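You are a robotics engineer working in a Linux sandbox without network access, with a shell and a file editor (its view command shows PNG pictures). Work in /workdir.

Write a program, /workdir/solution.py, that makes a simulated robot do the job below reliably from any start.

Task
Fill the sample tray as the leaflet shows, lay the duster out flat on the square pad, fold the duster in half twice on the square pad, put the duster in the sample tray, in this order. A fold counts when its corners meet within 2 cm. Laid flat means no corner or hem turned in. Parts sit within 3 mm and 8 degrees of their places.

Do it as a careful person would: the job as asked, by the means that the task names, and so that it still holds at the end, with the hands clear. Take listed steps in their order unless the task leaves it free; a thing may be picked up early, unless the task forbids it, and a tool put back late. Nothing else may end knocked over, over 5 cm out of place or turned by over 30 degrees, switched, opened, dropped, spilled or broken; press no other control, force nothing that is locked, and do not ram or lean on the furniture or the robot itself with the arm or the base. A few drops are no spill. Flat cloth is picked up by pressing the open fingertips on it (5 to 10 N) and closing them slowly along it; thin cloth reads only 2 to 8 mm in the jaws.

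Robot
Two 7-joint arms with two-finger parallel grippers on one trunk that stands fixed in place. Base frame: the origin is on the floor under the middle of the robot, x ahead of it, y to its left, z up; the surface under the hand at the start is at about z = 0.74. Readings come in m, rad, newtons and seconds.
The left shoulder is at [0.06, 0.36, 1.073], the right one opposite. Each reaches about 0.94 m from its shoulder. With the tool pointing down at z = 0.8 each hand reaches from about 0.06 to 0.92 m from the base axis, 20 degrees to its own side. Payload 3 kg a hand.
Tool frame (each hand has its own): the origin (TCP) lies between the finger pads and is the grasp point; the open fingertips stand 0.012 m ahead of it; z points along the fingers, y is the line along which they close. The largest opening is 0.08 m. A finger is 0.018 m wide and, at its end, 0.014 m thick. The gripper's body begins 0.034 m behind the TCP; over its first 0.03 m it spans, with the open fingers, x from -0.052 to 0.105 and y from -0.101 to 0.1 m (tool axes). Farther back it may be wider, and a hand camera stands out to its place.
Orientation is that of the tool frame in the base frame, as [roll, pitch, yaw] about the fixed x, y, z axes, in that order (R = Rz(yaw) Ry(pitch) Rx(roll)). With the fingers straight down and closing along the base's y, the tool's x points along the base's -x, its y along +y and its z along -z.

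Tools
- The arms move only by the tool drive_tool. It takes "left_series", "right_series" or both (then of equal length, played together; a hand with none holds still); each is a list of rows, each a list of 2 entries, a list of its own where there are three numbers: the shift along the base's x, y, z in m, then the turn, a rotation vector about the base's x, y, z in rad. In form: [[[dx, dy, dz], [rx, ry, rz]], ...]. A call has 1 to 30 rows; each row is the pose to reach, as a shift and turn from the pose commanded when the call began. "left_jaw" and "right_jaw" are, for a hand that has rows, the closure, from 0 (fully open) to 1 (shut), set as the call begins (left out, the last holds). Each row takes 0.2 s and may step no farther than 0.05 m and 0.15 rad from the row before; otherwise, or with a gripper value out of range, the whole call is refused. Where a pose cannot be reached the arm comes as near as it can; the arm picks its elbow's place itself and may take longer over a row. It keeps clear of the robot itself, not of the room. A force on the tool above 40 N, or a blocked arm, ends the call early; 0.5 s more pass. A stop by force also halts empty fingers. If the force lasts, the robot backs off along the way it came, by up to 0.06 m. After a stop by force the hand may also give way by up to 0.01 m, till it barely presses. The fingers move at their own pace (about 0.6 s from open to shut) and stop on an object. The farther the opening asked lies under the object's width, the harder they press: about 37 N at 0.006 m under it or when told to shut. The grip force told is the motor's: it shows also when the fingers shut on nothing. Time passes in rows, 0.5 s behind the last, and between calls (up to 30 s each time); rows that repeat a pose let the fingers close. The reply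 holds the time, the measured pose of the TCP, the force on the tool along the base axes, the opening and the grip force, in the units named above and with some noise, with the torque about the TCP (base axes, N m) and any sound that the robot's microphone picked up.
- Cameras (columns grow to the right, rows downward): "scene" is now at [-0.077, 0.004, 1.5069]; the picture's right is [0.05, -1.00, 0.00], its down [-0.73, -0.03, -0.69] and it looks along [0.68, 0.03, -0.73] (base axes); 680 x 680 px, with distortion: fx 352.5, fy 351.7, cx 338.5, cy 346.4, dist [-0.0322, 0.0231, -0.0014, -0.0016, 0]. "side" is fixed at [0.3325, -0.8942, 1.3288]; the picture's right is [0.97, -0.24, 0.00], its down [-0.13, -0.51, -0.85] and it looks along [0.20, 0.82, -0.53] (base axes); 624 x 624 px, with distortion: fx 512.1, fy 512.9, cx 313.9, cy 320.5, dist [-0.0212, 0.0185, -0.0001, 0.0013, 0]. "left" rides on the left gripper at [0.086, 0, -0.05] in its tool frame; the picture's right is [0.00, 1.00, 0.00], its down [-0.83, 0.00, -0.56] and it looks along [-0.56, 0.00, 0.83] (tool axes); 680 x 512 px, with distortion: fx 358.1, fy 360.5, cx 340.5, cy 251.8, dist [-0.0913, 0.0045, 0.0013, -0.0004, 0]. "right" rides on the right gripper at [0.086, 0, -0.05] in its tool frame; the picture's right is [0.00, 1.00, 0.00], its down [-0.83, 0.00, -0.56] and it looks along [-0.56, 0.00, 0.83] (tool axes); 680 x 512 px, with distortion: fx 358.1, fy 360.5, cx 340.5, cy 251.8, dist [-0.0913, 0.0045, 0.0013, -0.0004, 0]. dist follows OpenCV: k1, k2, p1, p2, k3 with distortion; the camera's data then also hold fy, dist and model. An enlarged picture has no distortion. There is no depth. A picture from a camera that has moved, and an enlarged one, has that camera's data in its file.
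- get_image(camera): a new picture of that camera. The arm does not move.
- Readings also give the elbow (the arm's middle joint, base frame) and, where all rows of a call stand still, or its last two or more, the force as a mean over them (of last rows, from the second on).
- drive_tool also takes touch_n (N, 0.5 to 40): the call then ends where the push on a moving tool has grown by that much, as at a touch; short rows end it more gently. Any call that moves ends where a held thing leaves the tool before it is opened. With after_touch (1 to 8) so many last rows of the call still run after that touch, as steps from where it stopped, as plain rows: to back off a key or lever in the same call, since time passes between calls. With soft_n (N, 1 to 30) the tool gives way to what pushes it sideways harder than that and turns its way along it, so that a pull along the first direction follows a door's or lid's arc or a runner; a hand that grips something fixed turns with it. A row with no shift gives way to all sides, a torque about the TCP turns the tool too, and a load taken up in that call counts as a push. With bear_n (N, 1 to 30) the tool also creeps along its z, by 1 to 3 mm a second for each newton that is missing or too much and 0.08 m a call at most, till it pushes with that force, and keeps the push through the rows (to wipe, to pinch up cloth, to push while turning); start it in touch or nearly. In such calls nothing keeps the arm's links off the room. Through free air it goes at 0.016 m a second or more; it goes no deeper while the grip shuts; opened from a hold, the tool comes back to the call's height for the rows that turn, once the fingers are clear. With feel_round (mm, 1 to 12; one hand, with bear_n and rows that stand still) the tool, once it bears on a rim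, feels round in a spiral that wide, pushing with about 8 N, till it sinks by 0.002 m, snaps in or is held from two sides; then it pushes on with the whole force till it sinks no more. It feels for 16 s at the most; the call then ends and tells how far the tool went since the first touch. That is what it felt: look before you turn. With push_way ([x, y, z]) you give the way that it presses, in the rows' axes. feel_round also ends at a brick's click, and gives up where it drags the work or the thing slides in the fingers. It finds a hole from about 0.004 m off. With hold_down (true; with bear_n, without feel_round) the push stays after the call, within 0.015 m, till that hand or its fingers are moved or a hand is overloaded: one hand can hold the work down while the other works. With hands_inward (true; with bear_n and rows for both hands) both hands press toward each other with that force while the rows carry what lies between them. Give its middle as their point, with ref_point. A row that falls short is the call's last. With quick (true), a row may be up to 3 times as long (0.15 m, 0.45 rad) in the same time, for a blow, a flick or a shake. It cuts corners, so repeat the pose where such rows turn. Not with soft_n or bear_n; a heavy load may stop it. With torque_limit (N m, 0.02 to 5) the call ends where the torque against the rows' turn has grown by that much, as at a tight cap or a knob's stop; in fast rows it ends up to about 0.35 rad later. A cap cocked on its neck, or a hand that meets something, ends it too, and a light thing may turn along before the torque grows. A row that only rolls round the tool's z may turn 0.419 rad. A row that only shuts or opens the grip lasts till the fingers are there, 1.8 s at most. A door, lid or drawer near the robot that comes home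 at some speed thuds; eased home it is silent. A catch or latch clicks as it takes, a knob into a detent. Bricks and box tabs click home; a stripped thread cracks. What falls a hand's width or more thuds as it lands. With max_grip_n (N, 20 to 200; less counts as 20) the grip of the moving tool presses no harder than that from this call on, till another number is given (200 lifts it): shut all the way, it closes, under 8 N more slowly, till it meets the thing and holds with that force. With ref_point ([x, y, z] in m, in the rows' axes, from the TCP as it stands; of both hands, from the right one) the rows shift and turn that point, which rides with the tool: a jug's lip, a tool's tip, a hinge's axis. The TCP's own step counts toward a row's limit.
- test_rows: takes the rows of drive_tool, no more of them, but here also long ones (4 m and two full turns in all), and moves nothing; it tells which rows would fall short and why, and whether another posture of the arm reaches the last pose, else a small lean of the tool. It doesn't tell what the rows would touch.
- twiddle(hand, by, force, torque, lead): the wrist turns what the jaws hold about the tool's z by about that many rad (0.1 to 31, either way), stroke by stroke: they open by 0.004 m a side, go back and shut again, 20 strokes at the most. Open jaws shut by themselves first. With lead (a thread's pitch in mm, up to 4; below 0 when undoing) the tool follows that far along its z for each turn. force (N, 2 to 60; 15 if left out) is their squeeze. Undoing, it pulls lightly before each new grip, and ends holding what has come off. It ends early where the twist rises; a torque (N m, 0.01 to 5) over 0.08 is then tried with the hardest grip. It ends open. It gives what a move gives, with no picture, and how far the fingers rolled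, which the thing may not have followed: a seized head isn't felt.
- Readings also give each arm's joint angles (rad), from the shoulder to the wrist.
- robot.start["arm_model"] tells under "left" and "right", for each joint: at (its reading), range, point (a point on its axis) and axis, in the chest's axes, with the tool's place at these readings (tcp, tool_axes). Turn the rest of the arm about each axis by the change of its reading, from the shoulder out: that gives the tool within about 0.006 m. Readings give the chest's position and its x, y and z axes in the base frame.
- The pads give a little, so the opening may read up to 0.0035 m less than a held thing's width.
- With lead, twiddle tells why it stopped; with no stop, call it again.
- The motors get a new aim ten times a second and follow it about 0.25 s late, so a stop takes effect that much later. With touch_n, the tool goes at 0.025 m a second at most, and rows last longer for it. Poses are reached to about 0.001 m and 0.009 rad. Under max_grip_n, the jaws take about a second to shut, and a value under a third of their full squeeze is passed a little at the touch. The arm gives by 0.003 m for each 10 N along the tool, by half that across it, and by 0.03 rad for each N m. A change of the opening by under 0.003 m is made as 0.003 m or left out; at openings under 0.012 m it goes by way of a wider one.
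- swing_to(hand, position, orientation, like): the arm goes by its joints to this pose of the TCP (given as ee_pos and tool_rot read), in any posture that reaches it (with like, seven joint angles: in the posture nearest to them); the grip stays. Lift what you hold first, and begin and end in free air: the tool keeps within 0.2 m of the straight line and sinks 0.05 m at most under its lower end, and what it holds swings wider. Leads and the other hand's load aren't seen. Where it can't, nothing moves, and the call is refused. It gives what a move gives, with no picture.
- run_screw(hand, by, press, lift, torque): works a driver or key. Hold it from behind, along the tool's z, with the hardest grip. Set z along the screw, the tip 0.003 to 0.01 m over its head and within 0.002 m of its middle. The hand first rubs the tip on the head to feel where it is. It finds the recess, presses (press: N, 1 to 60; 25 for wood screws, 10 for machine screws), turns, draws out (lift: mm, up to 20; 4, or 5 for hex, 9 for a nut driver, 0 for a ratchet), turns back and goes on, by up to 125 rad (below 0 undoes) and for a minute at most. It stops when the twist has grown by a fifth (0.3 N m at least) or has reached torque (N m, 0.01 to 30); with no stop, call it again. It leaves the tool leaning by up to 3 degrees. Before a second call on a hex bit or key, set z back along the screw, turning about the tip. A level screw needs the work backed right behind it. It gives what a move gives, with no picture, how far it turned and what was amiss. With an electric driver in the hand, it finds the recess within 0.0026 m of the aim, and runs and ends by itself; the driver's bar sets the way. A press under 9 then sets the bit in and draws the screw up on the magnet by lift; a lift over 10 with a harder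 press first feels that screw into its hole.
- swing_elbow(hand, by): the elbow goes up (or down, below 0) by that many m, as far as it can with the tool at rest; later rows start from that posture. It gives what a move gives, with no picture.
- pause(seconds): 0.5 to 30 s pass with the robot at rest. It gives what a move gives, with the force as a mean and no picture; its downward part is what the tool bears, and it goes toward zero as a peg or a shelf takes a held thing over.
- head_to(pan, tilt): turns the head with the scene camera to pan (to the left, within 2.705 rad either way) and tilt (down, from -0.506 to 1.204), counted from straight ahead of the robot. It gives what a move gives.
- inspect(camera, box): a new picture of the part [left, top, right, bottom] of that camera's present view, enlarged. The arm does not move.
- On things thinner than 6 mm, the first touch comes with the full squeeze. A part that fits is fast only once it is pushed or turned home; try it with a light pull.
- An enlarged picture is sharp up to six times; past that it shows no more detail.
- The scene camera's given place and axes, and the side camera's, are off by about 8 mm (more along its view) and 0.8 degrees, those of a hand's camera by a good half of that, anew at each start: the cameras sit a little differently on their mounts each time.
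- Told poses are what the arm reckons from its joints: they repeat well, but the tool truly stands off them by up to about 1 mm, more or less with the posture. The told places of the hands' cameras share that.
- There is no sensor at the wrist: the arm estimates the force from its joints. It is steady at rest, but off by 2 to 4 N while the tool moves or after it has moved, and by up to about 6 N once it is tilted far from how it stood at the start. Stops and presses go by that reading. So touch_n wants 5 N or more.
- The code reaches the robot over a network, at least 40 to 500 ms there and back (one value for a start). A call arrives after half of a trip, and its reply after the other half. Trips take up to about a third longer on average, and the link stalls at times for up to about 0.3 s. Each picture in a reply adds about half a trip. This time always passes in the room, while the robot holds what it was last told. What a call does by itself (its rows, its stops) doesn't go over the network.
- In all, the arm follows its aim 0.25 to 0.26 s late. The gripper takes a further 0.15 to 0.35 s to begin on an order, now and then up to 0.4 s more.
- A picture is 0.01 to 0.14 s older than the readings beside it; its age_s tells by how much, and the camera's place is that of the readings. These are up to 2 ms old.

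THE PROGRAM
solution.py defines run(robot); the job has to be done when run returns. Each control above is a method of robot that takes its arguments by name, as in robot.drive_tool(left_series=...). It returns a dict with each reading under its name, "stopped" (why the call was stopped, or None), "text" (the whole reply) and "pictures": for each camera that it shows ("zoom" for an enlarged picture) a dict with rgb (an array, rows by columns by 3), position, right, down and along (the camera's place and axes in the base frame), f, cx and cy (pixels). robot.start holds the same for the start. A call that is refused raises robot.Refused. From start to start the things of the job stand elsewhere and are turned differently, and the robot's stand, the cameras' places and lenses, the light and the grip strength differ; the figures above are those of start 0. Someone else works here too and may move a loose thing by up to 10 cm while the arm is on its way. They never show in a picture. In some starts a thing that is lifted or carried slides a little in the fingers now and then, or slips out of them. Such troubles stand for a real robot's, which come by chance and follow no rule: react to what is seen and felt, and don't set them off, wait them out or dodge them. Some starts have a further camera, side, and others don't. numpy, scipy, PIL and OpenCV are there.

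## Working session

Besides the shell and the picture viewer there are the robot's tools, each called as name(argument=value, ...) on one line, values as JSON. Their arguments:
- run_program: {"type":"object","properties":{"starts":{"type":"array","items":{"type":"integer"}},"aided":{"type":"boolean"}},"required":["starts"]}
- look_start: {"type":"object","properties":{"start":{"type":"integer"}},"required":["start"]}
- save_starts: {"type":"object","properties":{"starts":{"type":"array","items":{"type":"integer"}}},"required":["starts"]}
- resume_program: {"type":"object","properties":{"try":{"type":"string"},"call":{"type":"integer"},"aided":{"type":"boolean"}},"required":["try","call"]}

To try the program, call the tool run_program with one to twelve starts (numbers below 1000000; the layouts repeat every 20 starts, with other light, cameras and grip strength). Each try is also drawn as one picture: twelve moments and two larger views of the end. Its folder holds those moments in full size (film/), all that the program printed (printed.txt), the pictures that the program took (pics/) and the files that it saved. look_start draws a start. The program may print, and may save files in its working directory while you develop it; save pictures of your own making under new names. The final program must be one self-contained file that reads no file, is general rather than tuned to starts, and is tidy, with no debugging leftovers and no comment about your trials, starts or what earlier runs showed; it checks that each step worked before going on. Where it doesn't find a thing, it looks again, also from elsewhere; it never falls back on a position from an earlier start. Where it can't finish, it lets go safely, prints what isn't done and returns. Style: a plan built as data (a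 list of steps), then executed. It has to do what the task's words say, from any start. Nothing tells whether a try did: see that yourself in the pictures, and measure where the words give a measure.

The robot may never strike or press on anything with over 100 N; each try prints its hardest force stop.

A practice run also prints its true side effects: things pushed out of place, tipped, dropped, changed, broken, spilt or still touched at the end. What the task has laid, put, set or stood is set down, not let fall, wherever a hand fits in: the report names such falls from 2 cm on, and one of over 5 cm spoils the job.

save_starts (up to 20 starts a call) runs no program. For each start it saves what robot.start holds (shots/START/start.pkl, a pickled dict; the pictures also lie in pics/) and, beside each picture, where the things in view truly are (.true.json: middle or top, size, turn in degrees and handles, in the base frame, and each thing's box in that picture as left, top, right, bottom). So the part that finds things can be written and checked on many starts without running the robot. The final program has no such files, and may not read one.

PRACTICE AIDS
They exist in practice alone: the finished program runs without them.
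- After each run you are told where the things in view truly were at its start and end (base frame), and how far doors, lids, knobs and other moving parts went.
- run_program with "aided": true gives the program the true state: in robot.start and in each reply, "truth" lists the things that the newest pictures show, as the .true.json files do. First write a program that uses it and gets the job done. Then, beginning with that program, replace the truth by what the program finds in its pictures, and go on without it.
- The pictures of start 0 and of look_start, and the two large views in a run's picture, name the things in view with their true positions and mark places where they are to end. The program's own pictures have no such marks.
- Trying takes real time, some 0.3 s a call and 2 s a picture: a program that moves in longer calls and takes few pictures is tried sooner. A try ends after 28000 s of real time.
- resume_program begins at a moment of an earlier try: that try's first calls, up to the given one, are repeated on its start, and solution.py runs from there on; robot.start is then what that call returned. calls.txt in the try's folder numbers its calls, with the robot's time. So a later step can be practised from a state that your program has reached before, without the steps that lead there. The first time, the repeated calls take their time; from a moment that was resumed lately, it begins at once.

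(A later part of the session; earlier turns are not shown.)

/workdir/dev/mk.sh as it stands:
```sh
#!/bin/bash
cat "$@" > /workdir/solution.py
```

View /workdir/view/a.png

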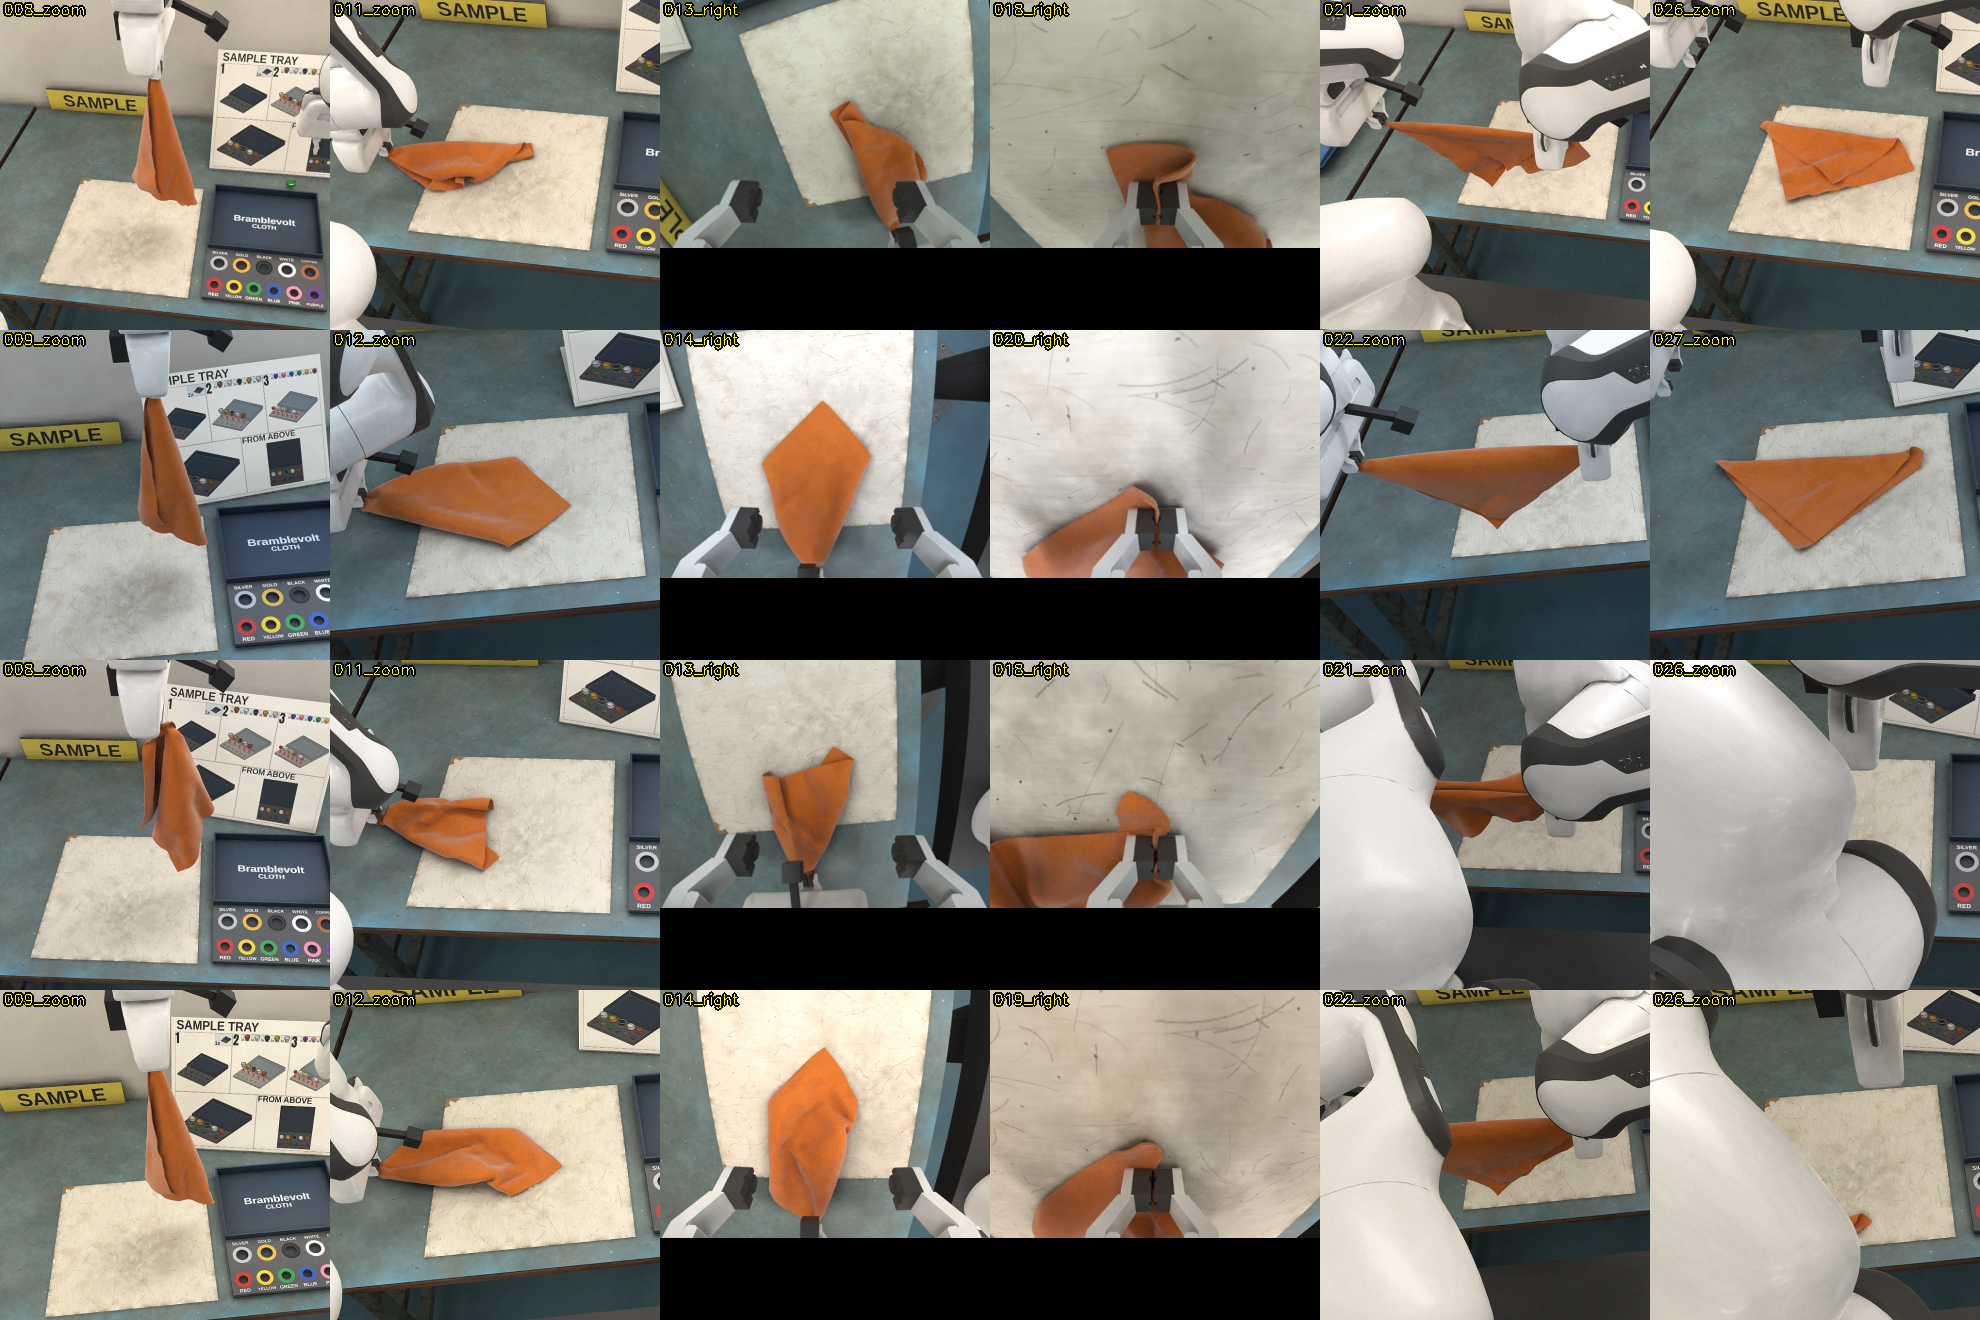

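```bash
cd /workdir; python3 -c "
import pickle
for s in range(20):
    d=pickle.load(open(f'shots/{s}/start.pkl','rb'))
    print(s,d['left_tool_rot'],d['right_tool_rot'],d['right_joint angles'],[ (round(p['f']),p['rgb'].shape[:2]) for p in d['pictures'].values()][:2])
"
mkdir -p src; cat > src/a_base.py <<'E'
"""Fill the sample tray, lay the duster flat, fold it twice and put it in the tray."""
from collections import namedtuple

import cv2
import numpy as np
from scipy import ndimage, optimize
from scipy.spatial.transform import Rotation

HANDS = ("left", "right")
SHOULDER = {"left": np.array([0.06, 0.36, 1.073]), "right": np.array([0.06, -0.36, 1.073])}
OUTWARD = {"left": 1, "right": -1}
MAX_OPENING = 0.08
FINGERTIP = 0.012
CAMERA_MOUNT = np.array([0.086, 0.0, -0.05])
CAMERA_TILT = np.arctan2(0.563, 0.8265)
FINGERS_DOWN = Rotation.from_matrix(np.diag([-1.0, 1.0, -1.0]))
UP = np.array([0.0, 0.0, 1.0])
TABLE_Z = 0.74


class Trouble(Exception):
    """A step did not work out."""


# ---------------------------------------------------------------- geometry

def unit(v):
    v = np.asarray(v, float)
    return v / max(np.linalg.norm(v), 1e-12)


def heading(angle):
    return np.array([np.cos(angle), np.sin(angle)])


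def bearing(v):
    return float(np.arctan2(v[1], v[0]))


def normal(v):
    return np.array([-v[1], v[0]])


def distance(a, b):
    return float(np.linalg.norm(np.asarray(a) - np.asarray(b)))


def nearest_angle(angle, to, period=2 * np.pi):
    return (angle - to + period / 2) % period - period / 2 + to


def at_height(xy, z):
    xy = np.asarray(xy, float)[..., :2]
    return np.concatenate([xy, np.broadcast_to(z, xy.shape[:-1])[..., None]], -1)


def placed(points, frame):
    """Points of a thing's own frame in the base frame; frame is (x, y, yaw)."""
    c, s = np.cos(frame[2]), np.sin(frame[2])
    return np.asarray(points, float) @ np.array([[c, s], [-s, c]]) + np.asarray(frame[:2])


class Pose(namedtuple("Pose", "position yaw lean")):
    """A tool pose: yaw 0 has the camera toward the robot, lean is the way the wrist is tipped (rad)."""

    def __new__(cls, position, yaw=0.0, lean=(0.0, 0.0)):
        return super().__new__(cls, np.array(position, float), float(yaw), np.array(lean, float))

    @property
    def rotation(self):
        tip = Rotation.from_rotvec([-self.lean[1], self.lean[0], 0.0])
        return tip * Rotation.from_euler("z", self.yaw) * FINGERS_DOWN

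    def at(self, position):
        return Pose(position, self.yaw, self.lean)

    def shifted(self, shift):
        return self.at(self.position + shift)

    def level(self, z):
        return self.at(at_height(self.position, z))

    def toward(self, other, part):
        return Pose(*(a + (b - a) * part for a, b in zip(self, other)))


def easy_yaw(hand, position):
    """The yaw in the middle of the wrist's range at this place."""
    return bearing(np.asarray(position)[:2] - SHOULDER[hand][:2]) - OUTWARD[hand] * np.pi / 4


def arm_span(hand, pose):
    """How far the wrist's middle stands from the shoulder."""
    axis = pose.rotation.apply(UP)
    flange = pose.position - 0.207 * axis - SHOULDER[hand]
    along = flange @ axis
    return float(np.hypot(np.linalg.norm(flange - along * axis) - 0.088, along))


def in_reach(hand, pose):
    return 0.215 < arm_span(hand, pose) < 0.704 and abs(pose.yaw - easy_yaw(hand, pose.position)) < 2.65


def looking_pose(target, height, yaw=0.0, slant=0.0):
    """The pose from which a hand's camera looks at target, slant rad off the vertical."""
    pose = Pose(target, yaw, heading(yaw) * (CAMERA_TILT - slant))
    along = pose.rotation.apply([-np.sin(CAMERA_TILT), 0.0, np.cos(CAMERA_TILT)])
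    return pose.shifted(-along * height - pose.rotation.apply(CAMERA_MOUNT))


# ---------------------------------------------------------------- pictures

class View:
    """A picture with its camera; error is the mount's shift and turn in the camera's own axes."""

    def __init__(self, picture, error=np.zeros(6)):
        self.picture = picture
        self.rgb = picture["rgb"]
        axes = np.column_stack([picture["right"], picture["down"], picture["along"]])
        self.position = np.asarray(picture["position"]) + axes @ error[:3]
        self.axes = axes @ Rotation.from_rotvec(error[3:]).as_matrix()
        self.focus = np.array([picture["f"], picture.get("fy", picture["f"])])
        self.middle = np.array([picture["cx"], picture["cy"]])
        self.dist = np.asarray(picture.get("dist", np.zeros(5)), float)
        self.size = np.array(self.rgb.shape[1::-1])

    def _distort(self, q):
        k1, k2, p1, p2, k3 = self.dist
        x, y = q[..., 0], q[..., 1]
        r2 = np.minimum(x * x + y * y, 3.0)
        gain = 1 + r2 * (k1 + r2 * (k2 + r2 * k3))
        return np.stack([x * gain + 2 * p1 * x * y + p2 * (r2 + 2 * x * x),
                         y * gain + 2 * p2 * x * y + p1 * (r2 + 2 * y * y)], -1)

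    def project(self, points):
        local = (np.asarray(points, float) - self.position) @ self.axes
        return self._distort(local[..., :2] / np.maximum(local[..., 2:], 1e-4)) * self.focus + self.middle

    def on_plane(self, pixels, z):
        seen = (np.asarray(pixels, float) - self.middle) / self.focus
        q = seen.copy()
        for _ in range(12):
            q += seen - self._distort(q)
        rays = at_height(q, 1.0) @ self.axes.T
        return self.position[:2] + rays[..., :2] * ((z - self.position[2]) / rays[..., 2:])

    def shows(self, points, margin=2):
        pixels = self.project(points)
        return np.all((pixels >= margin) & (pixels <= self.size - 1 - margin), -1)

    def sample(self, points, image=None):
        """The picture's values at a grid (rows, columns, 3) of points."""
        pixels = self.project(points).clip(-9, 4000).astype(np.float32)
        image = self.rgb.astype(np.float32) if image is None else image
        return cv2.remap(image, pixels[..., 0], pixels[..., 1], cv2.INTER_LINEAR, borderMode=cv2.BORDER_REPLICATE)


class Grid:
    """A map of a level plane: rows run along x, columns along y."""

    def __init__(self, middle, half, cell):
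        self.cell = cell
        self.origin = np.asarray(middle, float)[:2] - half
        self.shape = tuple(np.round(2 * np.broadcast_to(half, 2) / cell).astype(int) + 1)

    def points(self, z):
        return at_height(self.place(np.moveaxis(np.indices(self.shape), 0, -1)), z)

    def place(self, index):
        return self.origin + np.asarray(index) * self.cell

    def index(self, xy):
        return (np.asarray(xy)[..., :2] - self.origin) / self.cell


# ---------------------------------------------------------------- the robot

class Body:
    """The robot's controls in terms of poses, with its newest readings."""

    def __init__(self, robot):
        self.robot = robot
        self.readings = dict(robot.start)
        self.pictures = dict(robot.start["pictures"])
        self.camera_error = {camera: np.zeros(6) for camera in HANDS + ("scene",)}

    def call(self, control, **arguments):
        try:
            reply = getattr(self.robot, control)(**arguments)
        except self.robot.Refused as refusal:
            raise Trouble(f"{control} was refused: {refusal}") from refusal
        self.readings.update(reply)
        return reply

    def pose(self, hand):
        position = self.readings[hand + "_ee_pos"]
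        rotation = Rotation.from_euler("xyz", self.readings[hand + "_tool_rot"])
        wrist = -rotation.apply(UP)
        lean = unit(wrist[:2]) * np.arccos(np.clip(wrist[2], -1, 1))
        twist = Pose(position, 0.0, lean).rotation.inv() * rotation
        return Pose(position, nearest_angle(-twist.as_rotvec()[2], easy_yaw(hand, position)), lean)

    def opening(self, hand):
        return self.readings[hand + "_opening"]

    def force(self, hand):
        return np.array(self.readings[hand + "_wrist_force"])

    def drive(self, routes, step=0.045, turn=0.14, opening=None, settle=0, **options):
        """Take each hand through its list of poses; tells whether all rows were played."""
        rows = {hand: [self.pose(hand)] for hand in routes}
        for goals in zip(*routes.values()):
            legs = [(rows[hand][-1], goal) for hand, goal in zip(routes, goals)]
            count = max(1, *(int(np.ceil(max(
                distance(a.position, b.position) / step,
                np.hypot(a.yaw - b.yaw, distance(a.lean, b.lean)) / turn))) for a, b in legs))
            for hand, (a, b) in zip(routes, legs):
                rows[hand] += [a.toward(b, (i + 1) / count) for i in range(count)]
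        rows = {hand: poses + poses[-1:] * settle for hand, poses in rows.items()}
        for first in range(0, len(next(iter(rows.values()))) - 1, 30):
            arguments = dict(options)
            for hand, poses in rows.items():
                origin = poses[first]
                arguments[hand + "_series"] = [
                    [(pose.position - origin.position).tolist(),
                     (pose.rotation * origin.rotation.inv()).as_rotvec().tolist()]
                    for pose in poses[first + 1:first + 31]]
                if opening is not None and first == 0:
                    arguments[hand + "_jaw"] = 1 - opening / MAX_OPENING
            reply = self.call("drive_tool", **arguments)
            if reply["stopped"] or any(
                    distance(self.pose(hand).position, poses[:first + 31][-1].position) > 0.012
                    for hand, poses in rows.items()):
                return False
        return True

    def move(self, hand, *poses, **options):
        return self.drive({hand: poses}, **options)

    def stay(self, hands, rows=1, opening=None, **options):
        """Stand still while the fingers move or the tool bears down."""
        for hand in hands:
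            options[hand + "_series"] = [[[0.0] * 3, [0.0] * 3]] * rows
            if opening is not None:
                options[hand + "_jaw"] = 1 - opening / MAX_OPENING
        return self.call("drive_tool", **options)

    def view(self, camera):
        self.pictures[camera] = self.call("get_image", camera=camera)["pictures"][camera]
        return View(self.pictures[camera], self.camera_error[camera])

    def camera(self, camera):
        """The camera as it stands now, with its last picture."""
        picture = dict(self.pictures[camera])
        if camera in HANDS:
            pose = self.pose(camera)
            sine, cosine = np.sin(CAMERA_TILT), np.cos(CAMERA_TILT)
            right, down, along = pose.rotation.apply([[0, 1, 0], [-cosine, 0, -sine], [-sine, 0, cosine]])
            picture.update(position=pose.position + pose.rotation.apply(CAMERA_MOUNT),
                           right=right, down=down, along=along)
        return View(picture, self.camera_error[camera])

    def close_up(self, camera, point, radius):
        """An enlarged picture of what lies within radius of point."""
        now = self.camera(camera)
        zoom = np.clip(now.size[1] * distance(point, now.position) / (2 * radius * now.focus[0]), 1.05, 5.9)
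        half = now.size / zoom / 2
        middle = np.clip(now.project(point), half, now.size - half)
        box = [int(v) for v in np.concatenate([middle - half, middle + half])]
        return View(self.call("inspect", camera=camera, box=box)["pictures"]["zoom"], self.camera_error[camera])


E
cat > dev/devlib.py <<'E'

# ======================= development only =======================
import os, pickle, time, traceback
_print = print
_log = []
def print(*a):
    s = ' '.join(str(x) for x in a)
    with open('log.txt', 'a') as f: f.write(s + '\n')
np.set_printoptions(precision=4, suppress=True, linewidth=200)
_KNOWN = ('clock','left_','right_','chest','head pan','left joints','right joints','taken')
class Spy:
    def __init__(s, robot):
        s._r = robot; s.start = robot.start; s.Refused = robot.Refused; s.n = 0; s.truth = robot.start.get('truth'); s.last=dict(robot.start); s.npic=0
    def __getattr__(s, name):
        f = getattr(s._r, name)
        def g(**k):
            try: r = f(**k)
            except s.Refused as e:
                print('   REFUSED', name, e); raise
            s.n += 1
            s.last.update({a:b for a,b in r.items() if a!='pictures'})
            if r.get('truth'): s.truth = r['truth']
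            extra = [l for l in r['text'].split('\n') if not l.startswith(_KNOWN) and 'times; it has' not in l]
            hs = [h for h in HANDS if h + '_series' in k]
            opts = {a: (round(b,3) if isinstance(b,float) else b) for a, b in k.items() if 'series' not in a}
            line = f"   [{s.n}] t={s.last['clock']} {name} {opts}"
            if name != 'test_rows':
                for h in hs: line += f" {h[0].upper()}x{len(k[h+'_series'])} {r[h+'_ee_pos']} F{r[h+'_wrist_force']} o={r[h+'_opening']}/{r[h+'_finger_force']}"
            for c, p in r.get('pictures', {}).items():
                pickle.dump(dict(p, rgb=cv2.imencode('.png', p['rgb'])[1], cam=k.get('camera'), truth=s.truth), open(f'p{s.n:03d}.pkl', 'wb'))
            print(line, *extra)
            return r
        return g
    def thing(s, name, key=None):
        for t in s.truth or []:
            if t['name'] == name and (key is None or key in t): return t
    def cloth(s, tag=''):
        t = s.thing('duster')
        if t:
            c = np.array(t['own_corners'])
            print('  TRUE', tag, 'open', t['lies_open'], 'top', t['top_z'], t['own_corners'], 'd01,12,23,30,02,13', [round(distance(c[i], c[j]), 3) for i, j in ((0,1),(1,2),(2,3),(3,0),(0,2),(1,3))])
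        return t
def dev(fn):
    def run(robot):
        t0 = time.time()
        try: fn(Spy(robot))
        except Exception:
            print(traceback.format_exc()); _print('EXC', traceback.format_exc()[-300:])
        print('real', time.time() - t0)
    return run
E
cat > dev/e3.py <<'E'
@dev
def run(robot):
    b=Body(robot)
    print(os.getcwd())
    pad=np.array(robot.thing('square pad')['top']); tray=np.array(robot.thing('sample tray','centre')['centre'])
    print(pad,tray,b.pose('left'),b.pose('right'))
    b.drive({h:[Pose([0.38,OUTWARD[h]*0.62,1.05],0)] for h in HANDS})
    b.call('head_to',pan=bearing(tray-[-0.08,0,0])+0.1,tilt=0.87)
    b.view('scene')
    rings=np.array([tray[0]-0.1,tray[1],0.753])
    for yaw,h,sl in ((0,0.2,0.3),(np.pi/2,0.25,0.2),(-np.pi/2+0.3,0.25,0.2),(0,0.18,CAMERA_TILT)):
        p=looking_pose(rings,h,yaw,sl); print(p,in_reach('right',p))
        b.move('right',p,settle=1); b.view('right')
    b.close_up('right',rings+[0,0.04,0],0.05)
    # parts overview
    for dx in(-0.09,0.1):
        p=looking_pose([tray[0]+dx,tray[1]-0.28,0.75],0.3,0,0.3); print(p,in_reach('right',p))
        b.move('right',b.pose('right').level(1.0),p,settle=1); b.view('right')
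    for n in ('white sample reflector','silver sample reflector','green sample lens'):
        t=robot.thing(n)
        if t is None: continue
        c=np.array(t['centre'])
        p=Pose([c[0]-0.01,c[1],0.83],0); print(n,c,in_reach('right',p))
        if not in_reach('right',p): continue
        b.move('right',p.level(0.87),p,settle=1); b.close_up('right',c,0.035)
    b.move('right',Pose([0.38,-0.62,1.05],0))
    for yaw,h,sl in ((0,0.36,0.15),(-np.pi/2,0.36,0.15),(np.pi/2-0.5,0.36,0.15)):
        p=looking_pose(pad,h,yaw,sl); print(p,in_reach('left',p))
        b.move('left',p,settle=1); b.view('left')
E
dev/mk.sh src/a_base.py dev/devlib.py dev/e3.py
```

```text
0 [3.141, 0.0, -3.139] [-3.142, 0.0, 3.141] [0.023, -0.164, 0.005, 2.257, 0.0, 1.049, 0.028] [(352, (680, 680)), (358, (512, 680))]
1 [3.141, 0.0, -3.142] [-3.141, 0.0, 3.141] [0.173, 0.003, 0.089, 2.278, 0.0, 0.86, 0.262] [(258, (680, 680)), (358, (512, 680))]
2 [3.141, 0.0, -3.14] [-3.141, 0.0, 3.141] [-0.082, -0.527, 0.007, 2.613, 0.005, 1.058, -0.077] [(329, (680, 680)), (358, (512, 680))]
3 [-3.142, -0.002, -3.14] [-3.141, -0.002, 3.14] [-0.087, -0.312, 0.005, 2.436, 0.002, 1.019, -0.082] [(288, (680, 680)), (358, (512, 680))]
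4 [-3.141, -0.002, -3.14] [3.141, 0.0, -3.14] [-0.087, -0.117, 0.012, 2.398, 0.002, 0.86, -0.077] [(313, (680, 680)), (358, (512, 680))]
5 [-3.142, 0.002, -3.14] [3.14, -0.002, -3.141] [-0.049, -0.164, 0.003, 2.382, 0.002, 0.925, -0.045] [(272, (680, 680)), (358, (512, 680))]
6 [3.141, 0.0, -3.14] [3.142, 0.002, 3.142] [-0.14, -0.066, 0.024, 2.354, 0.002, 0.85, -0.117] [(257, (680, 680)), (358, (512, 680))]
7 [-3.141, 0.0, 3.141] [3.141, 0.0, -3.141] [-0.984, -0.286, 0.017, 2.583, 0.007, 0.845, -0.972] [(362, (680, 680)), (358, (512, 680))]
8 [-3.141, 0.0, 3.141] [-3.142, 0.002, -3.14] [-0.133, -0.087, 0.023, 2.276, 0.002, 0.951, -0.112] [(278, (680, 680)), (358, (512, 680))]
9 [-3.141, 0.0, -3.141] [3.142, 0.0, -3.142] [-0.421, -0.429, -0.002, 2.587, 0.0, 0.983, -0.422] [(288, (680, 680)), (358, (512, 680))]
10 [3.14, -0.002, -3.141] [-3.142, 0.0, -3.14] [0.007, -0.386, 0.084, 2.484, 0.037, 1.044, 0.065] [(281, (680, 680)), (358, (512, 680))]
11 [-3.142, 0.0, 3.141] [3.138, -0.005, -3.14] [-1.227, -0.34, 0.007, 2.534, 0.0, 0.953, -1.222] [(290, (680, 680)), (358, (512, 680))]
12 [3.141, 0.0, 3.142] [3.141, 0.002, 3.141] [0.061, -0.482, 0.08, 2.595, 0.044, 1.025, 0.11] [(269, (680, 680)), (358, (512, 680))]
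13 [-3.141, 0.0, -3.142] [-3.141, 0.0, 3.141] [0.098, 0.216, 0.082, 1.96, -0.021, 0.967, 0.19] [(304, (680, 680)), (358, (512, 680))]
14 [3.142, 0.0, 3.141] [3.141, 0.0, -3.142] [-0.009, -0.133, 0.061, 2.225, 0.009, 1.051, 0.047] [(264, (680, 680)), (358, (512, 680))]
15 [3.142, 0.0, -3.141] [3.142, 0.0, -3.14] [0.012, -0.337, 0.082, 2.55, 0.033, 0.929, 0.068] [(320, (680, 680)), (358, (512, 680))]
16 [3.141, 0.0, -3.142] [3.142, 0.0, 3.141] [-0.18, -0.154, 0.007, 2.48, 0.002, 0.813, -0.175] [(304, (680, 680)), (358, (512, 680))]
17 [-3.142, 0.0, -3.14] [3.141, 0.0, 3.141] [0.035, -0.112, 0.01, 2.4, 0.002, 0.853, 0.045] [(310, (680, 680)), (358, (512, 680))]
18 [-3.141, 0.0, 3.141] [-3.141, 0.0, 3.142] [0.08, 0.026, -0.003, 2.274, 0.0, 0.843, 0.077] [(295, (680, 680)), (358, (512, 680))]
19 [-3.141, 0.0, 3.141] [-3.142, 0.0, -3.14] [-0.126, -0.11, 0.016, 2.403, 0.002, 0.848, -0.112] [(281, (680, 680)), (358, (512, 680))]
```

run_program(starts=[0,3,5,7,9,11,13,18], aided=true)

```text
start 0: the program ran to its end; ended at 45 s after 29 calls; force stops 0; side effects: none; picture: runs/005_start0/film.png
truly, at the start (base frame, m): gold sample reflector middle [0.425, -0.36, 0.754], turned -36.0 degrees; white sample reflector middle [0.524, -0.363, 0.754], turned -171.0 degrees; silver sample reflector middle [0.629, -0.297, 0.754], turned -92.0 degrees; brown sample reflector middle [0.779, -0.44, 0.754], turned -75.0 degrees; black sample reflector middle [0.79, -0.361, 0.754], turned -107.0 degrees; blue sample lens middle [0.816, -0.209, 0.751], turned 6.0 degrees; pink sample lens middle [0.667, -0.404, 0.751], turned 147.0 degrees; red sample lens middle [0.707, -0.334, 0.751], turned 170.0 degrees; purple sample lens middle [0.43, -0.474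, 0.751], turned 30.0 degrees; yellow sample lens middle [0.508, -0.426, 0.751], turned 78.0 degrees; green sample lens middle [0.795, -0.297, 0.751], turned 84.0 degrees; duster middle [0.693, 0.518, 0.754], its own corners [[0.639, 0.593, 0.741], [0.629, 0.509, 0.741], [0.766, 0.445, 0.742], [0.812, 0.573, 0.741]], 36% lying open; square pad top [0.6, 0.225, 0.742], turned -90.0 degrees; sample tray top [0.667, -0.11, 0.745], turned -90.0 degrees; sample tray middle [0.6, -0.11, 0.754], turned -90.0 degrees
truly, at the end (base frame, m): gold sample reflector middle [0.425, -0.36, 0.754], turned -36.0 degrees; white sample reflector middle [0.524, -0.363, 0.754], turned -171.0 degrees; silver sample reflector middle [0.629, -0.297, 0.754], turned -92.0 degrees; brown sample reflector middle [0.779, -0.44, 0.754], turned -75.0 degrees; black sample reflector middle [0.79, -0.361, 0.754], turned -107.0 degrees; blue sample lens middle [0.816, -0.209, 0.751], turned 6.0 degrees; pink sample lens middle [0.667, -0.404, 0.751], turned 147.0 degrees; red sample lens middle [0.707, -0.334, 0.751], turned 170.0 degrees; purple sample lens middle [0.43, -0.474, 0.751], turned 30.0 degrees; yellow sample lens middle [0.508, -0.426, 0.751], turned 78.0 degrees; green sample lens middle [0.795, -0.297, 0.751], turned 84.0 degrees; duster middle [0.693, 0.518, 0.754], its own corners [[0.639, 0.593, 0.741], [0.629, 0.509, 0.741], [0.766, 0.445, 0.742], [0.812, 0.573, 0.741]], 36% lying open; square pad top [0.6, 0.225, 0.742], turned -90.0 degrees; sample tray top [0.667, -0.11, 0.745], turned -90.0 degrees; sample tray middle [0.6, -0.11, 0.754], turned -90.0 degrees

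start 3: the program ran to its end; ended at 49 s after 29 calls; force stops 0; side effects: none; picture: runs/005_start3/film.png
truly, at the start (base frame, m): gold sample reflector middle [0.486, -0.447, 0.754], turned -140.0 degrees; white sample reflector middle [0.514, -0.619, 0.754], turned 155.0 degrees; silver sample reflector middle [0.61, -0.456, 0.754], turned 102.0 degrees; brown sample reflector middle [0.707, -0.509, 0.754], turned -25.0 degrees; black sample reflector middle [0.908, -0.576, 0.754], turned -153.0 degrees; blue sample lens middle [0.523, -0.508, 0.751], turned -23.0 degrees; pink sample lens middle [0.554, -0.45, 0.751], turned -90.0 degrees; red sample lens middle [0.431, -0.515, 0.751], turned -137.0 degrees; purple sample lens middle [0.615, -0.526, 0.751], turned -101.0 degrees; yellow sample lens middle [0.789, -0.503, 0.751], turned 169.0 degrees; green sample lens middle [0.634, -0.589, 0.751], turned 126.0 degrees; duster middle [0.604, 0.394, 0.754], its own corners [[0.561, 0.469, 0.741], [0.535, 0.389, 0.741], [0.667, 0.304, 0.741], [0.645, 0.385, 0.759]], 34% lying open; square pad top [0.6, 0.075, 0.742], turned -90.0 degrees; sample tray top [0.667, -0.26, 0.745], turned -90.0 degrees; sample tray middle [0.6, -0.26, 0.754], turned -90.0 degrees
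truly, at the end (base frame, m): gold sample reflector middle [0.486, -0.447, 0.754], turned -140.0 degrees; white sample reflector middle [0.514, -0.619, 0.754], turned 155.0 degrees; silver sample reflector middle [0.61, -0.456, 0.754], turned 102.0 degrees; brown sample reflector middle [0.707, -0.509, 0.754], turned -25.0 degrees; black sample reflector middle [0.908, -0.576, 0.754], turned -153.0 degrees; blue sample lens middle [0.523, -0.508, 0.751], turned -23.0 degrees; pink sample lens middle [0.554, -0.45, 0.751], turned -90.0 degrees; red sample lens middle [0.431, -0.515, 0.751], turned -137.0 degrees; purple sample lens middle [0.615, -0.526, 0.751], turned -101.0 degrees; yellow sample lens middle [0.789, -0.503, 0.751], turned 169.0 degrees; green sample lens middle [0.634, -0.589, 0.751], turned 126.0 degrees; duster middle [0.604, 0.394, 0.754], its own corners [[0.561, 0.469, 0.741], [0.535, 0.389, 0.741], [0.667, 0.304, 0.741], [0.645, 0.385, 0.759]], 34% lying open; square pad top [0.6, 0.075, 0.742], turned -90.0 degrees; sample tray top [0.667, -0.26, 0.745], turned -90.0 degrees; sample tray middle [0.6, -0.26, 0.754], turned -90.0 degrees

start 5: the program ran to its end; ended at 46 s after 29 calls; force stops 1, the hardest at 40 N; side effects: none; picture: runs/005_start5/film.png
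truly, at the start (base frame, m): gold sample reflector middle [0.662, -0.368, 0.754], turned -24.0 degrees; white sample reflector middle [0.564, -0.459, 0.754], turned 171.0 degrees; silver sample reflector middle [0.474, -0.375, 0.754], turned 46.0 degrees; brown sample reflector middle [0.493, -0.476, 0.754], turned -20.0 degrees; black sample reflector middle [0.553, -0.37, 0.754], turned -75.0 degrees; blue sample lens middle [0.528, -0.556, 0.751], turned 13.0 degrees; pink sample lens middle [0.312, -0.359, 0.751], turned 172.0 degrees; red sample lens middle [0.409, -0.381, 0.751], turned -80.0 degrees; purple sample lens middle [0.414, -0.431, 0.751], turned 4.0 degrees; yellow sample lens middle [0.585, -0.535, 0.751], turned -35.0 degrees; green sample lens middle [0.732, -0.387, 0.751], turned -2.0 degrees; duster middle [0.439, 0.455, 0.754], its own corners [[0.385, 0.526, 0.741], [0.363, 0.448, 0.741], [0.515, 0.386, 0.741], [0.49, 0.529, 0.741]], 39% lying open; square pad top [0.45, 0.175, 0.742], turned -90.0 degrees; sample tray top [0.517, -0.16, 0.745], turned -90.0 degrees; sample tray middle [0.45, -0.16, 0.754], turned -90.0 degrees; sample tray leaflet middle [0.78, -0.094, 0.873], turned -102.0 degrees
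truly, at the end (base frame, m): gold sample reflector middle [0.662, -0.368, 0.754], turned -24.0 degrees; white sample reflector middle [0.564, -0.459, 0.754], turned 171.0 degrees; silver sample reflector middle [0.474, -0.375, 0.754], turned 46.0 degrees; brown sample reflector middle [0.493, -0.476, 0.754], turned -20.0 degrees; black sample reflector middle [0.553, -0.37, 0.754], turned -75.0 degrees; blue sample lens middle [0.528, -0.556, 0.751], turned 13.0 degrees; pink sample lens middle [0.312, -0.359, 0.751], turned 172.0 degrees; red sample lens middle [0.409, -0.381, 0.751], turned -80.0 degrees; purple sample lens middle [0.414, -0.431, 0.751], turned 4.0 degrees; yellow sample lens middle [0.585, -0.535, 0.751], turned -35.0 degrees; green sample lens middle [0.732, -0.387, 0.751], turned -2.0 degrees; duster middle [0.439, 0.455, 0.754], its own corners [[0.385, 0.526, 0.741], [0.363, 0.448, 0.741], [0.515, 0.386, 0.741], [0.49, 0.529, 0.741]], 39% lying open; square pad top [0.45, 0.175, 0.742], turned -90.0 degrees; sample tray top [0.517, -0.16, 0.745], turned -90.0 degrees; sample tray middle [0.45, -0.16, 0.754], turned -90.0 degrees

start 7: the program ran to its end; ended at 47 s after 29 calls; force stops 0; side effects: none; picture: runs/005_start7/film.png
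truly, at the start (base frame, m): gold sample reflector middle [0.659, -0.483, 0.754], turned -38.0 degrees; white sample reflector middle [0.581, -0.412, 0.754], turned -178.0 degrees; silver sample reflector middle [0.67, -0.411, 0.754], turned 2.0 degrees; brown sample reflector middle [0.752, -0.504, 0.754], turned -116.0 degrees; black sample reflector middle [0.772, -0.576, 0.754], turned 33.0 degrees; blue sample lens middle [0.861, -0.372, 0.751], turned -32.0 degrees; pink sample lens middle [0.536, -0.612, 0.751], turned 116.0 degrees; red sample lens middle [0.488, -0.448, 0.751], turned 12.0 degrees; purple sample lens middle [0.726, -0.4, 0.751], turned 127.0 degrees; yellow sample lens middle [0.526, -0.539, 0.751], turned 51.0 degrees; green sample lens middle [0.822, -0.47, 0.751], turned -4.0 degrees; duster middle [0.685, 0.425, 0.755], its own corners [[0.637, 0.495, 0.741], [0.615, 0.421, 0.741], [0.773, 0.329, 0.741], [0.798, 0.502, 0.742]], 45% lying open; square pad top [0.65, 0.125, 0.742], turned -90.0 degrees; sample tray top [0.717, -0.21, 0.745], turned -90.0 degrees; sample tray middle [0.65, -0.21, 0.754], turned -90.0 degrees
truly, at the end (base frame, m): gold sample reflector middle [0.659, -0.483, 0.754], turned -38.0 degrees; white sample reflector middle [0.581, -0.412, 0.754], turned -178.0 degrees; silver sample reflector middle [0.67, -0.411, 0.754], turned 2.0 degrees; brown sample reflector middle [0.752, -0.504, 0.754], turned -116.0 degrees; black sample reflector middle [0.772, -0.576, 0.754], turned 33.0 degrees; blue sample lens middle [0.861, -0.372, 0.751], turned -32.0 degrees; pink sample lens middle [0.536, -0.612, 0.751], turned 116.0 degrees; red sample lens middle [0.488, -0.448, 0.751], turned 12.0 degrees; purple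 sample lens middle [0.726, -0.4, 0.751], turned 127.0 degrees; yellow sample lens middle [0.526, -0.539, 0.751], turned 51.0 degrees; green sample lens middle [0.822, -0.47, 0.751], turned -4.0 degrees; duster middle [0.685, 0.425, 0.755], its own corners [[0.637, 0.495, 0.741], [0.615, 0.421, 0.741], [0.773, 0.329, 0.741], [0.798, 0.502, 0.742]], 45% lying open; square pad top [0.65, 0.125, 0.742], turned -90.0 degrees; sample tray top [0.717, -0.21, 0.745], turned -90.0 degrees; sample tray middle [0.65, -0.21, 0.754], turned -90.0 degrees

start 9: the program ran to its end; ended at 46 s after 29 calls; force stops 0; side effects: none; picture: runs/005_start9/film.png
truly, at the start (base frame, m): gold sample reflector middle [0.403, -0.516, 0.754], turned 93.0 degrees; white sample reflector middle [0.588, -0.691, 0.754], turned 176.0 degrees; silver sample reflector middle [0.64, -0.62, 0.754], turned -170.0 degrees; brown sample reflector middle [0.352, -0.6, 0.754], turned -20.0 degrees; black sample reflector middle [0.592, -0.52, 0.754], turned -40.0 degrees; blue sample lens middle [0.444, -0.597, 0.751], turned -105.0 degrees; pink sample lens middle [0.464, -0.529, 0.751], turned -118.0 degrees; red sample lens middle [0.425, -0.712, 0.751], turned 39.0 degrees; purple sample lens middle [0.662, -0.501, 0.751], turned 139.0 degrees; yellow sample lens middle [0.525, -0.718, 0.751], turned -156.0 degrees; green sample lens middle [0.677, -0.557, 0.751], turned 18.0 degrees; duster middle [0.541, 0.327, 0.756], its own corners [[0.516, 0.395, 0.741], [0.475, 0.328, 0.742], [0.597, 0.248, 0.741], [0.651, 0.41, 0.745]], 37% lying open; square pad top [0.5, 0.025, 0.742], turned -90.0 degrees; sample tray top [0.567, -0.31, 0.745], turned -90.0 degrees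; sample tray middle [0.5, -0.31, 0.754], turned -90.0 degrees; sample tray leaflet middle [0.854, -0.266, 0.873], turned -96.0 degrees
truly, at the end (base frame, m): gold sample reflector middle [0.403, -0.516, 0.754], turned 93.0 degrees; white sample reflector middle [0.588, -0.691, 0.754], turned 176.0 degrees; silver sample reflector middle [0.64, -0.62, 0.754], turned -170.0 degrees; brown sample reflector middle [0.352, -0.6, 0.754], turned -20.0 degrees; black sample reflector middle [0.592, -0.52, 0.754], turned -40.0 degrees; blue sample lens middle [0.444, -0.597, 0.751], turned -105.0 degrees; pink sample lens middle [0.464, -0.529, 0.751], turned -118.0 degrees; red sample lens middle [0.425, -0.712, 0.751], turned 39.0 degrees; purple sample lens middle [0.662, -0.501, 0.751], turned 139.0 degrees; yellow sample lens middle [0.525, -0.718, 0.751], turned -156.0 degrees; green sample lens middle [0.677, -0.557, 0.751], turned 18.0 degrees; duster middle [0.541, 0.327, 0.756], its own corners [[0.516, 0.395, 0.741], [0.475, 0.328, 0.742], [0.597, 0.248, 0.741], [0.651, 0.41, 0.745]], 37% lying open; square pad top [0.5, 0.025, 0.742], turned -90.0 degrees; sample tray top [0.567, -0.31, 0.745], turned -90.0 degrees; sample tray middle [0.5, -0.31, 0.754], turned -90.0 degrees

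start 11: the program ran to its end; ended at 57 s after 29 calls; force stops 0; side effects: none; picture: runs/005_start11/film.png
truly, at the start (base frame, m): gold sample reflector middle [0.49, -0.545, 0.754], turned 99.0 degrees; white sample reflector middle [0.678, -0.72, 0.754], turned 157.0 degrees; silver sample reflector middle [0.561, -0.74, 0.754], turned 34.0 degrees; brown sample reflector middle [0.769, -0.7, 0.754], turned -94.0 degrees; black sample reflector middle [0.641, -0.634, 0.754], turned -49.0 degrees; blue sample lens middle [0.528, -0.605, 0.751], turned 145.0 degrees; pink sample lens middle [0.433, -0.588, 0.751], turned 96.0 degrees; red sample lens middle [0.449, -0.643, 0.751], turned 15.0 degrees; purple sample lens middle [0.622, -0.568, 0.751], turned 154.0 degrees; yellow sample lens middle [0.7, -0.64, 0.751], turned -108.0 degrees; green sample lens middle [0.455, -0.699, 0.751], turned -101.0 degrees; duster middle [0.574, 0.249, 0.753], its own corners [[0.523, 0.324, 0.741], [0.504, 0.244, 0.741], [0.651, 0.176, 0.741], [0.681, 0.311, 0.741]], 39% lying open; square pad top [0.6, -0.025, 0.742], turned -90.0 degrees; sample tray top [0.667, -0.36, 0.745], turned -90.0 degrees; sample tray middle [0.6, -0.36, 0.754], turned -90.0 degrees
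truly, at the end (base frame, m): gold sample reflector middle [0.49, -0.545, 0.754], turned 99.0 degrees; white sample reflector middle [0.678, -0.72, 0.754], turned 157.0 degrees; silver sample reflector middle [0.561, -0.74, 0.754], turned 34.0 degrees; brown sample reflector middle [0.769, -0.7, 0.754], turned -94.0 degrees; black sample reflector middle [0.641, -0.634, 0.754], turned -49.0 degrees; blue sample lens middle [0.528, -0.605, 0.751], turned 145.0 degrees; pink sample lens middle [0.433, -0.588, 0.751], turned 96.0 degrees; red sample lens middle [0.449, -0.643, 0.751], turned 15.0 degrees; purple sample lens middle [0.622, -0.568, 0.751], turned 154.0 degrees; yellow sample lens middle [0.7, -0.64, 0.751], turned -108.0 degrees; green sample lens middle [0.455, -0.699, 0.751], turned -101.0 degrees; duster middle [0.574, 0.249, 0.753], its own corners [[0.523, 0.324, 0.741], [0.504, 0.244, 0.741], [0.651, 0.176, 0.741], [0.681, 0.311, 0.741]], 39% lying open; square pad top [0.6, -0.025, 0.742], turned -90.0 degrees; sample tray top [0.667, -0.36, 0.745], turned -90.0 degrees; sample tray middle [0.6, -0.36, 0.754], turned -90.0 degrees

start 13: the program ran to its end; ended at 58 s after 29 calls; force stops 0; side effects: none; picture: runs/005_start13/film.png
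truly, at the start (base frame, m): gold sample reflector middle [0.465, -0.304, 0.754], turned 103.0 degrees; white sample reflector middle [0.679, -0.359, 0.754], turned -10.0 degrees; silver sample reflector middle [0.539, -0.424, 0.754], turned -81.0 degrees; brown sample reflector middle [0.734, -0.429, 0.754], turned 148.0 degrees; black sample reflector middle [0.632, -0.454, 0.754], turned 172.0 degrees; blue sample lens middle [0.423, -0.377, 0.751], turned 22.0 degrees; pink sample lens middle [0.527, -0.485, 0.751], turned 3.0 degrees; red sample lens middle [0.43, -0.483, 0.751], turned -92.0 degrees; purple sample lens middle [0.815, -0.26, 0.751], turned 72.0 degrees; yellow sample lens middle [0.745, -0.353, 0.751], turned -120.0 degrees; green sample lens middle [0.537, -0.306, 0.751], turned -25.0 degrees; duster middle [0.65, 0.514, 0.756], its own corners [[0.545, 0.549, 0.741], [0.579, 0.503, 0.741], [0.739, 0.455, 0.741], [0.69, 0.639, 0.741]], 40% lying open; square pad top [0.6, 0.225, 0.742], turned -90.0 degrees; sample tray top [0.667, -0.11, 0.745], turned -90.0 degrees; sample tray middle [0.6, -0.11, 0.754], turned -90.0 degrees; sample tray leaflet middle [0.959, -0.2, 0.873], turned -94.0 degrees
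truly, at the end (base frame, m): gold sample reflector middle [0.465, -0.304, 0.754], turned 103.0 degrees; white sample reflector middle [0.679, -0.359, 0.754], turned -10.0 degrees; silver sample reflector middle [0.539, -0.424, 0.754], turned -81.0 degrees; brown sample reflector middle [0.734, -0.429, 0.754], turned 148.0 degrees; black sample reflector middle [0.632, -0.454, 0.754], turned 172.0 degrees; blue sample lens middle [0.423, -0.377, 0.751], turned 22.0 degrees; pink sample lens middle [0.527, -0.485, 0.751], turned 3.0 degrees; red sample lens middle [0.43, -0.483, 0.751], turned -92.0 degrees; purple sample lens middle [0.815, -0.26, 0.751], turned 72.0 degrees; yellow sample lens middle [0.745, -0.353, 0.751], turned -120.0 degrees; green sample lens middle [0.537, -0.306, 0.751], turned -25.0 degrees; duster middle [0.65, 0.514, 0.756], its own corners [[0.545, 0.549, 0.741], [0.579, 0.503, 0.741], [0.739, 0.455, 0.741], [0.69, 0.639, 0.741]], 40% lying open; square pad top [0.6, 0.225, 0.742], turned -90.0 degrees; sample tray top [0.667, -0.11, 0.745], turned -90.0 degrees; sample tray middle [0.6, -0.11, 0.754], turned -90.0 degrees

start 18: the program ran to its end; ended at 51 s after 29 calls; force stops 0; side effects: none; picture: runs/005_start18/film.png
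truly, at the start (base frame, m): gold sample reflector middle [0.439, -0.37, 0.754], turned -171.0 degrees; white sample reflector middle [0.654, -0.461, 0.754], turned -2.0 degrees; silver sample reflector middle [0.748, -0.429, 0.754], turned 1.0 degrees; brown sample reflector middle [0.443, -0.453, 0.754], turned -119.0 degrees; black sample reflector middle [0.84, -0.473, 0.754], turned 156.0 degrees; blue sample lens middle [0.703, -0.335, 0.751], turned -85.0 degrees; pink sample lens middle [0.446, -0.524, 0.751], turned 167.0 degrees; red sample lens middle [0.695, -0.402, 0.751], turned -179.0 degrees; purple sample lens middle [0.586, -0.501, 0.751], turned -89.0 degrees; yellow sample lens middle [0.623, -0.348, 0.751], turned 114.0 degrees; green sample lens middle [0.761, -0.48, 0.751], turned 8.0 degrees; duster middle [0.561, 0.469, 0.754], its own corners [[0.496, 0.54, 0.741], [0.491, 0.46, 0.741], [0.647, 0.394, 0.742], [0.665, 0.535, 0.742]], 40% lying open; square pad top [0.6, 0.175, 0.742], turned -90.0 degrees; sample tray top [0.667, -0.16, 0.745], turned -90.0 degrees; sample tray middle [0.6, -0.16, 0.754], turned -90.0 degrees; sample tray leaflet middle [0.92, -0.16, 0.873], turned -80.0 degrees
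truly, at the end (base frame, m): gold sample reflector middle [0.439, -0.37, 0.754], turned -171.0 degrees; white sample reflector middle [0.654, -0.461, 0.754], turned -2.0 degrees; silver sample reflector middle [0.748, -0.429, 0.754], turned 1.0 degrees; brown sample reflector middle [0.443, -0.453, 0.754], turned -119.0 degrees; black sample reflector middle [0.84, -0.473, 0.754], turned 156.0 degrees; blue sample lens middle [0.703, -0.335, 0.751], turned -85.0 degrees; pink sample lens middle [0.446, -0.524, 0.751], turned 167.0 degrees; red sample lens middle [0.695, -0.402, 0.751], turned -179.0 degrees; purple sample lens middle [0.586, -0.501, 0.751], turned -89.0 degrees; yellow sample lens middle [0.623, -0.348, 0.751], turned 114.0 degrees; green sample lens middle [0.761, -0.48, 0.751], turned 8.0 degrees; duster middle [0.561, 0.469, 0.754], its own corners [[0.496, 0.54, 0.741], [0.491, 0.46, 0.741], [0.647, 0.394, 0.742], [0.665, 0.535, 0.742]], 40% lying open; square pad top [0.6, 0.175, 0.742], turned -90.0 degrees; sample tray top [0.667, -0.16, 0.745], turned -90.0 degrees; sample tray middle [0.6, -0.16, 0.754], turned -90.0 degrees
```

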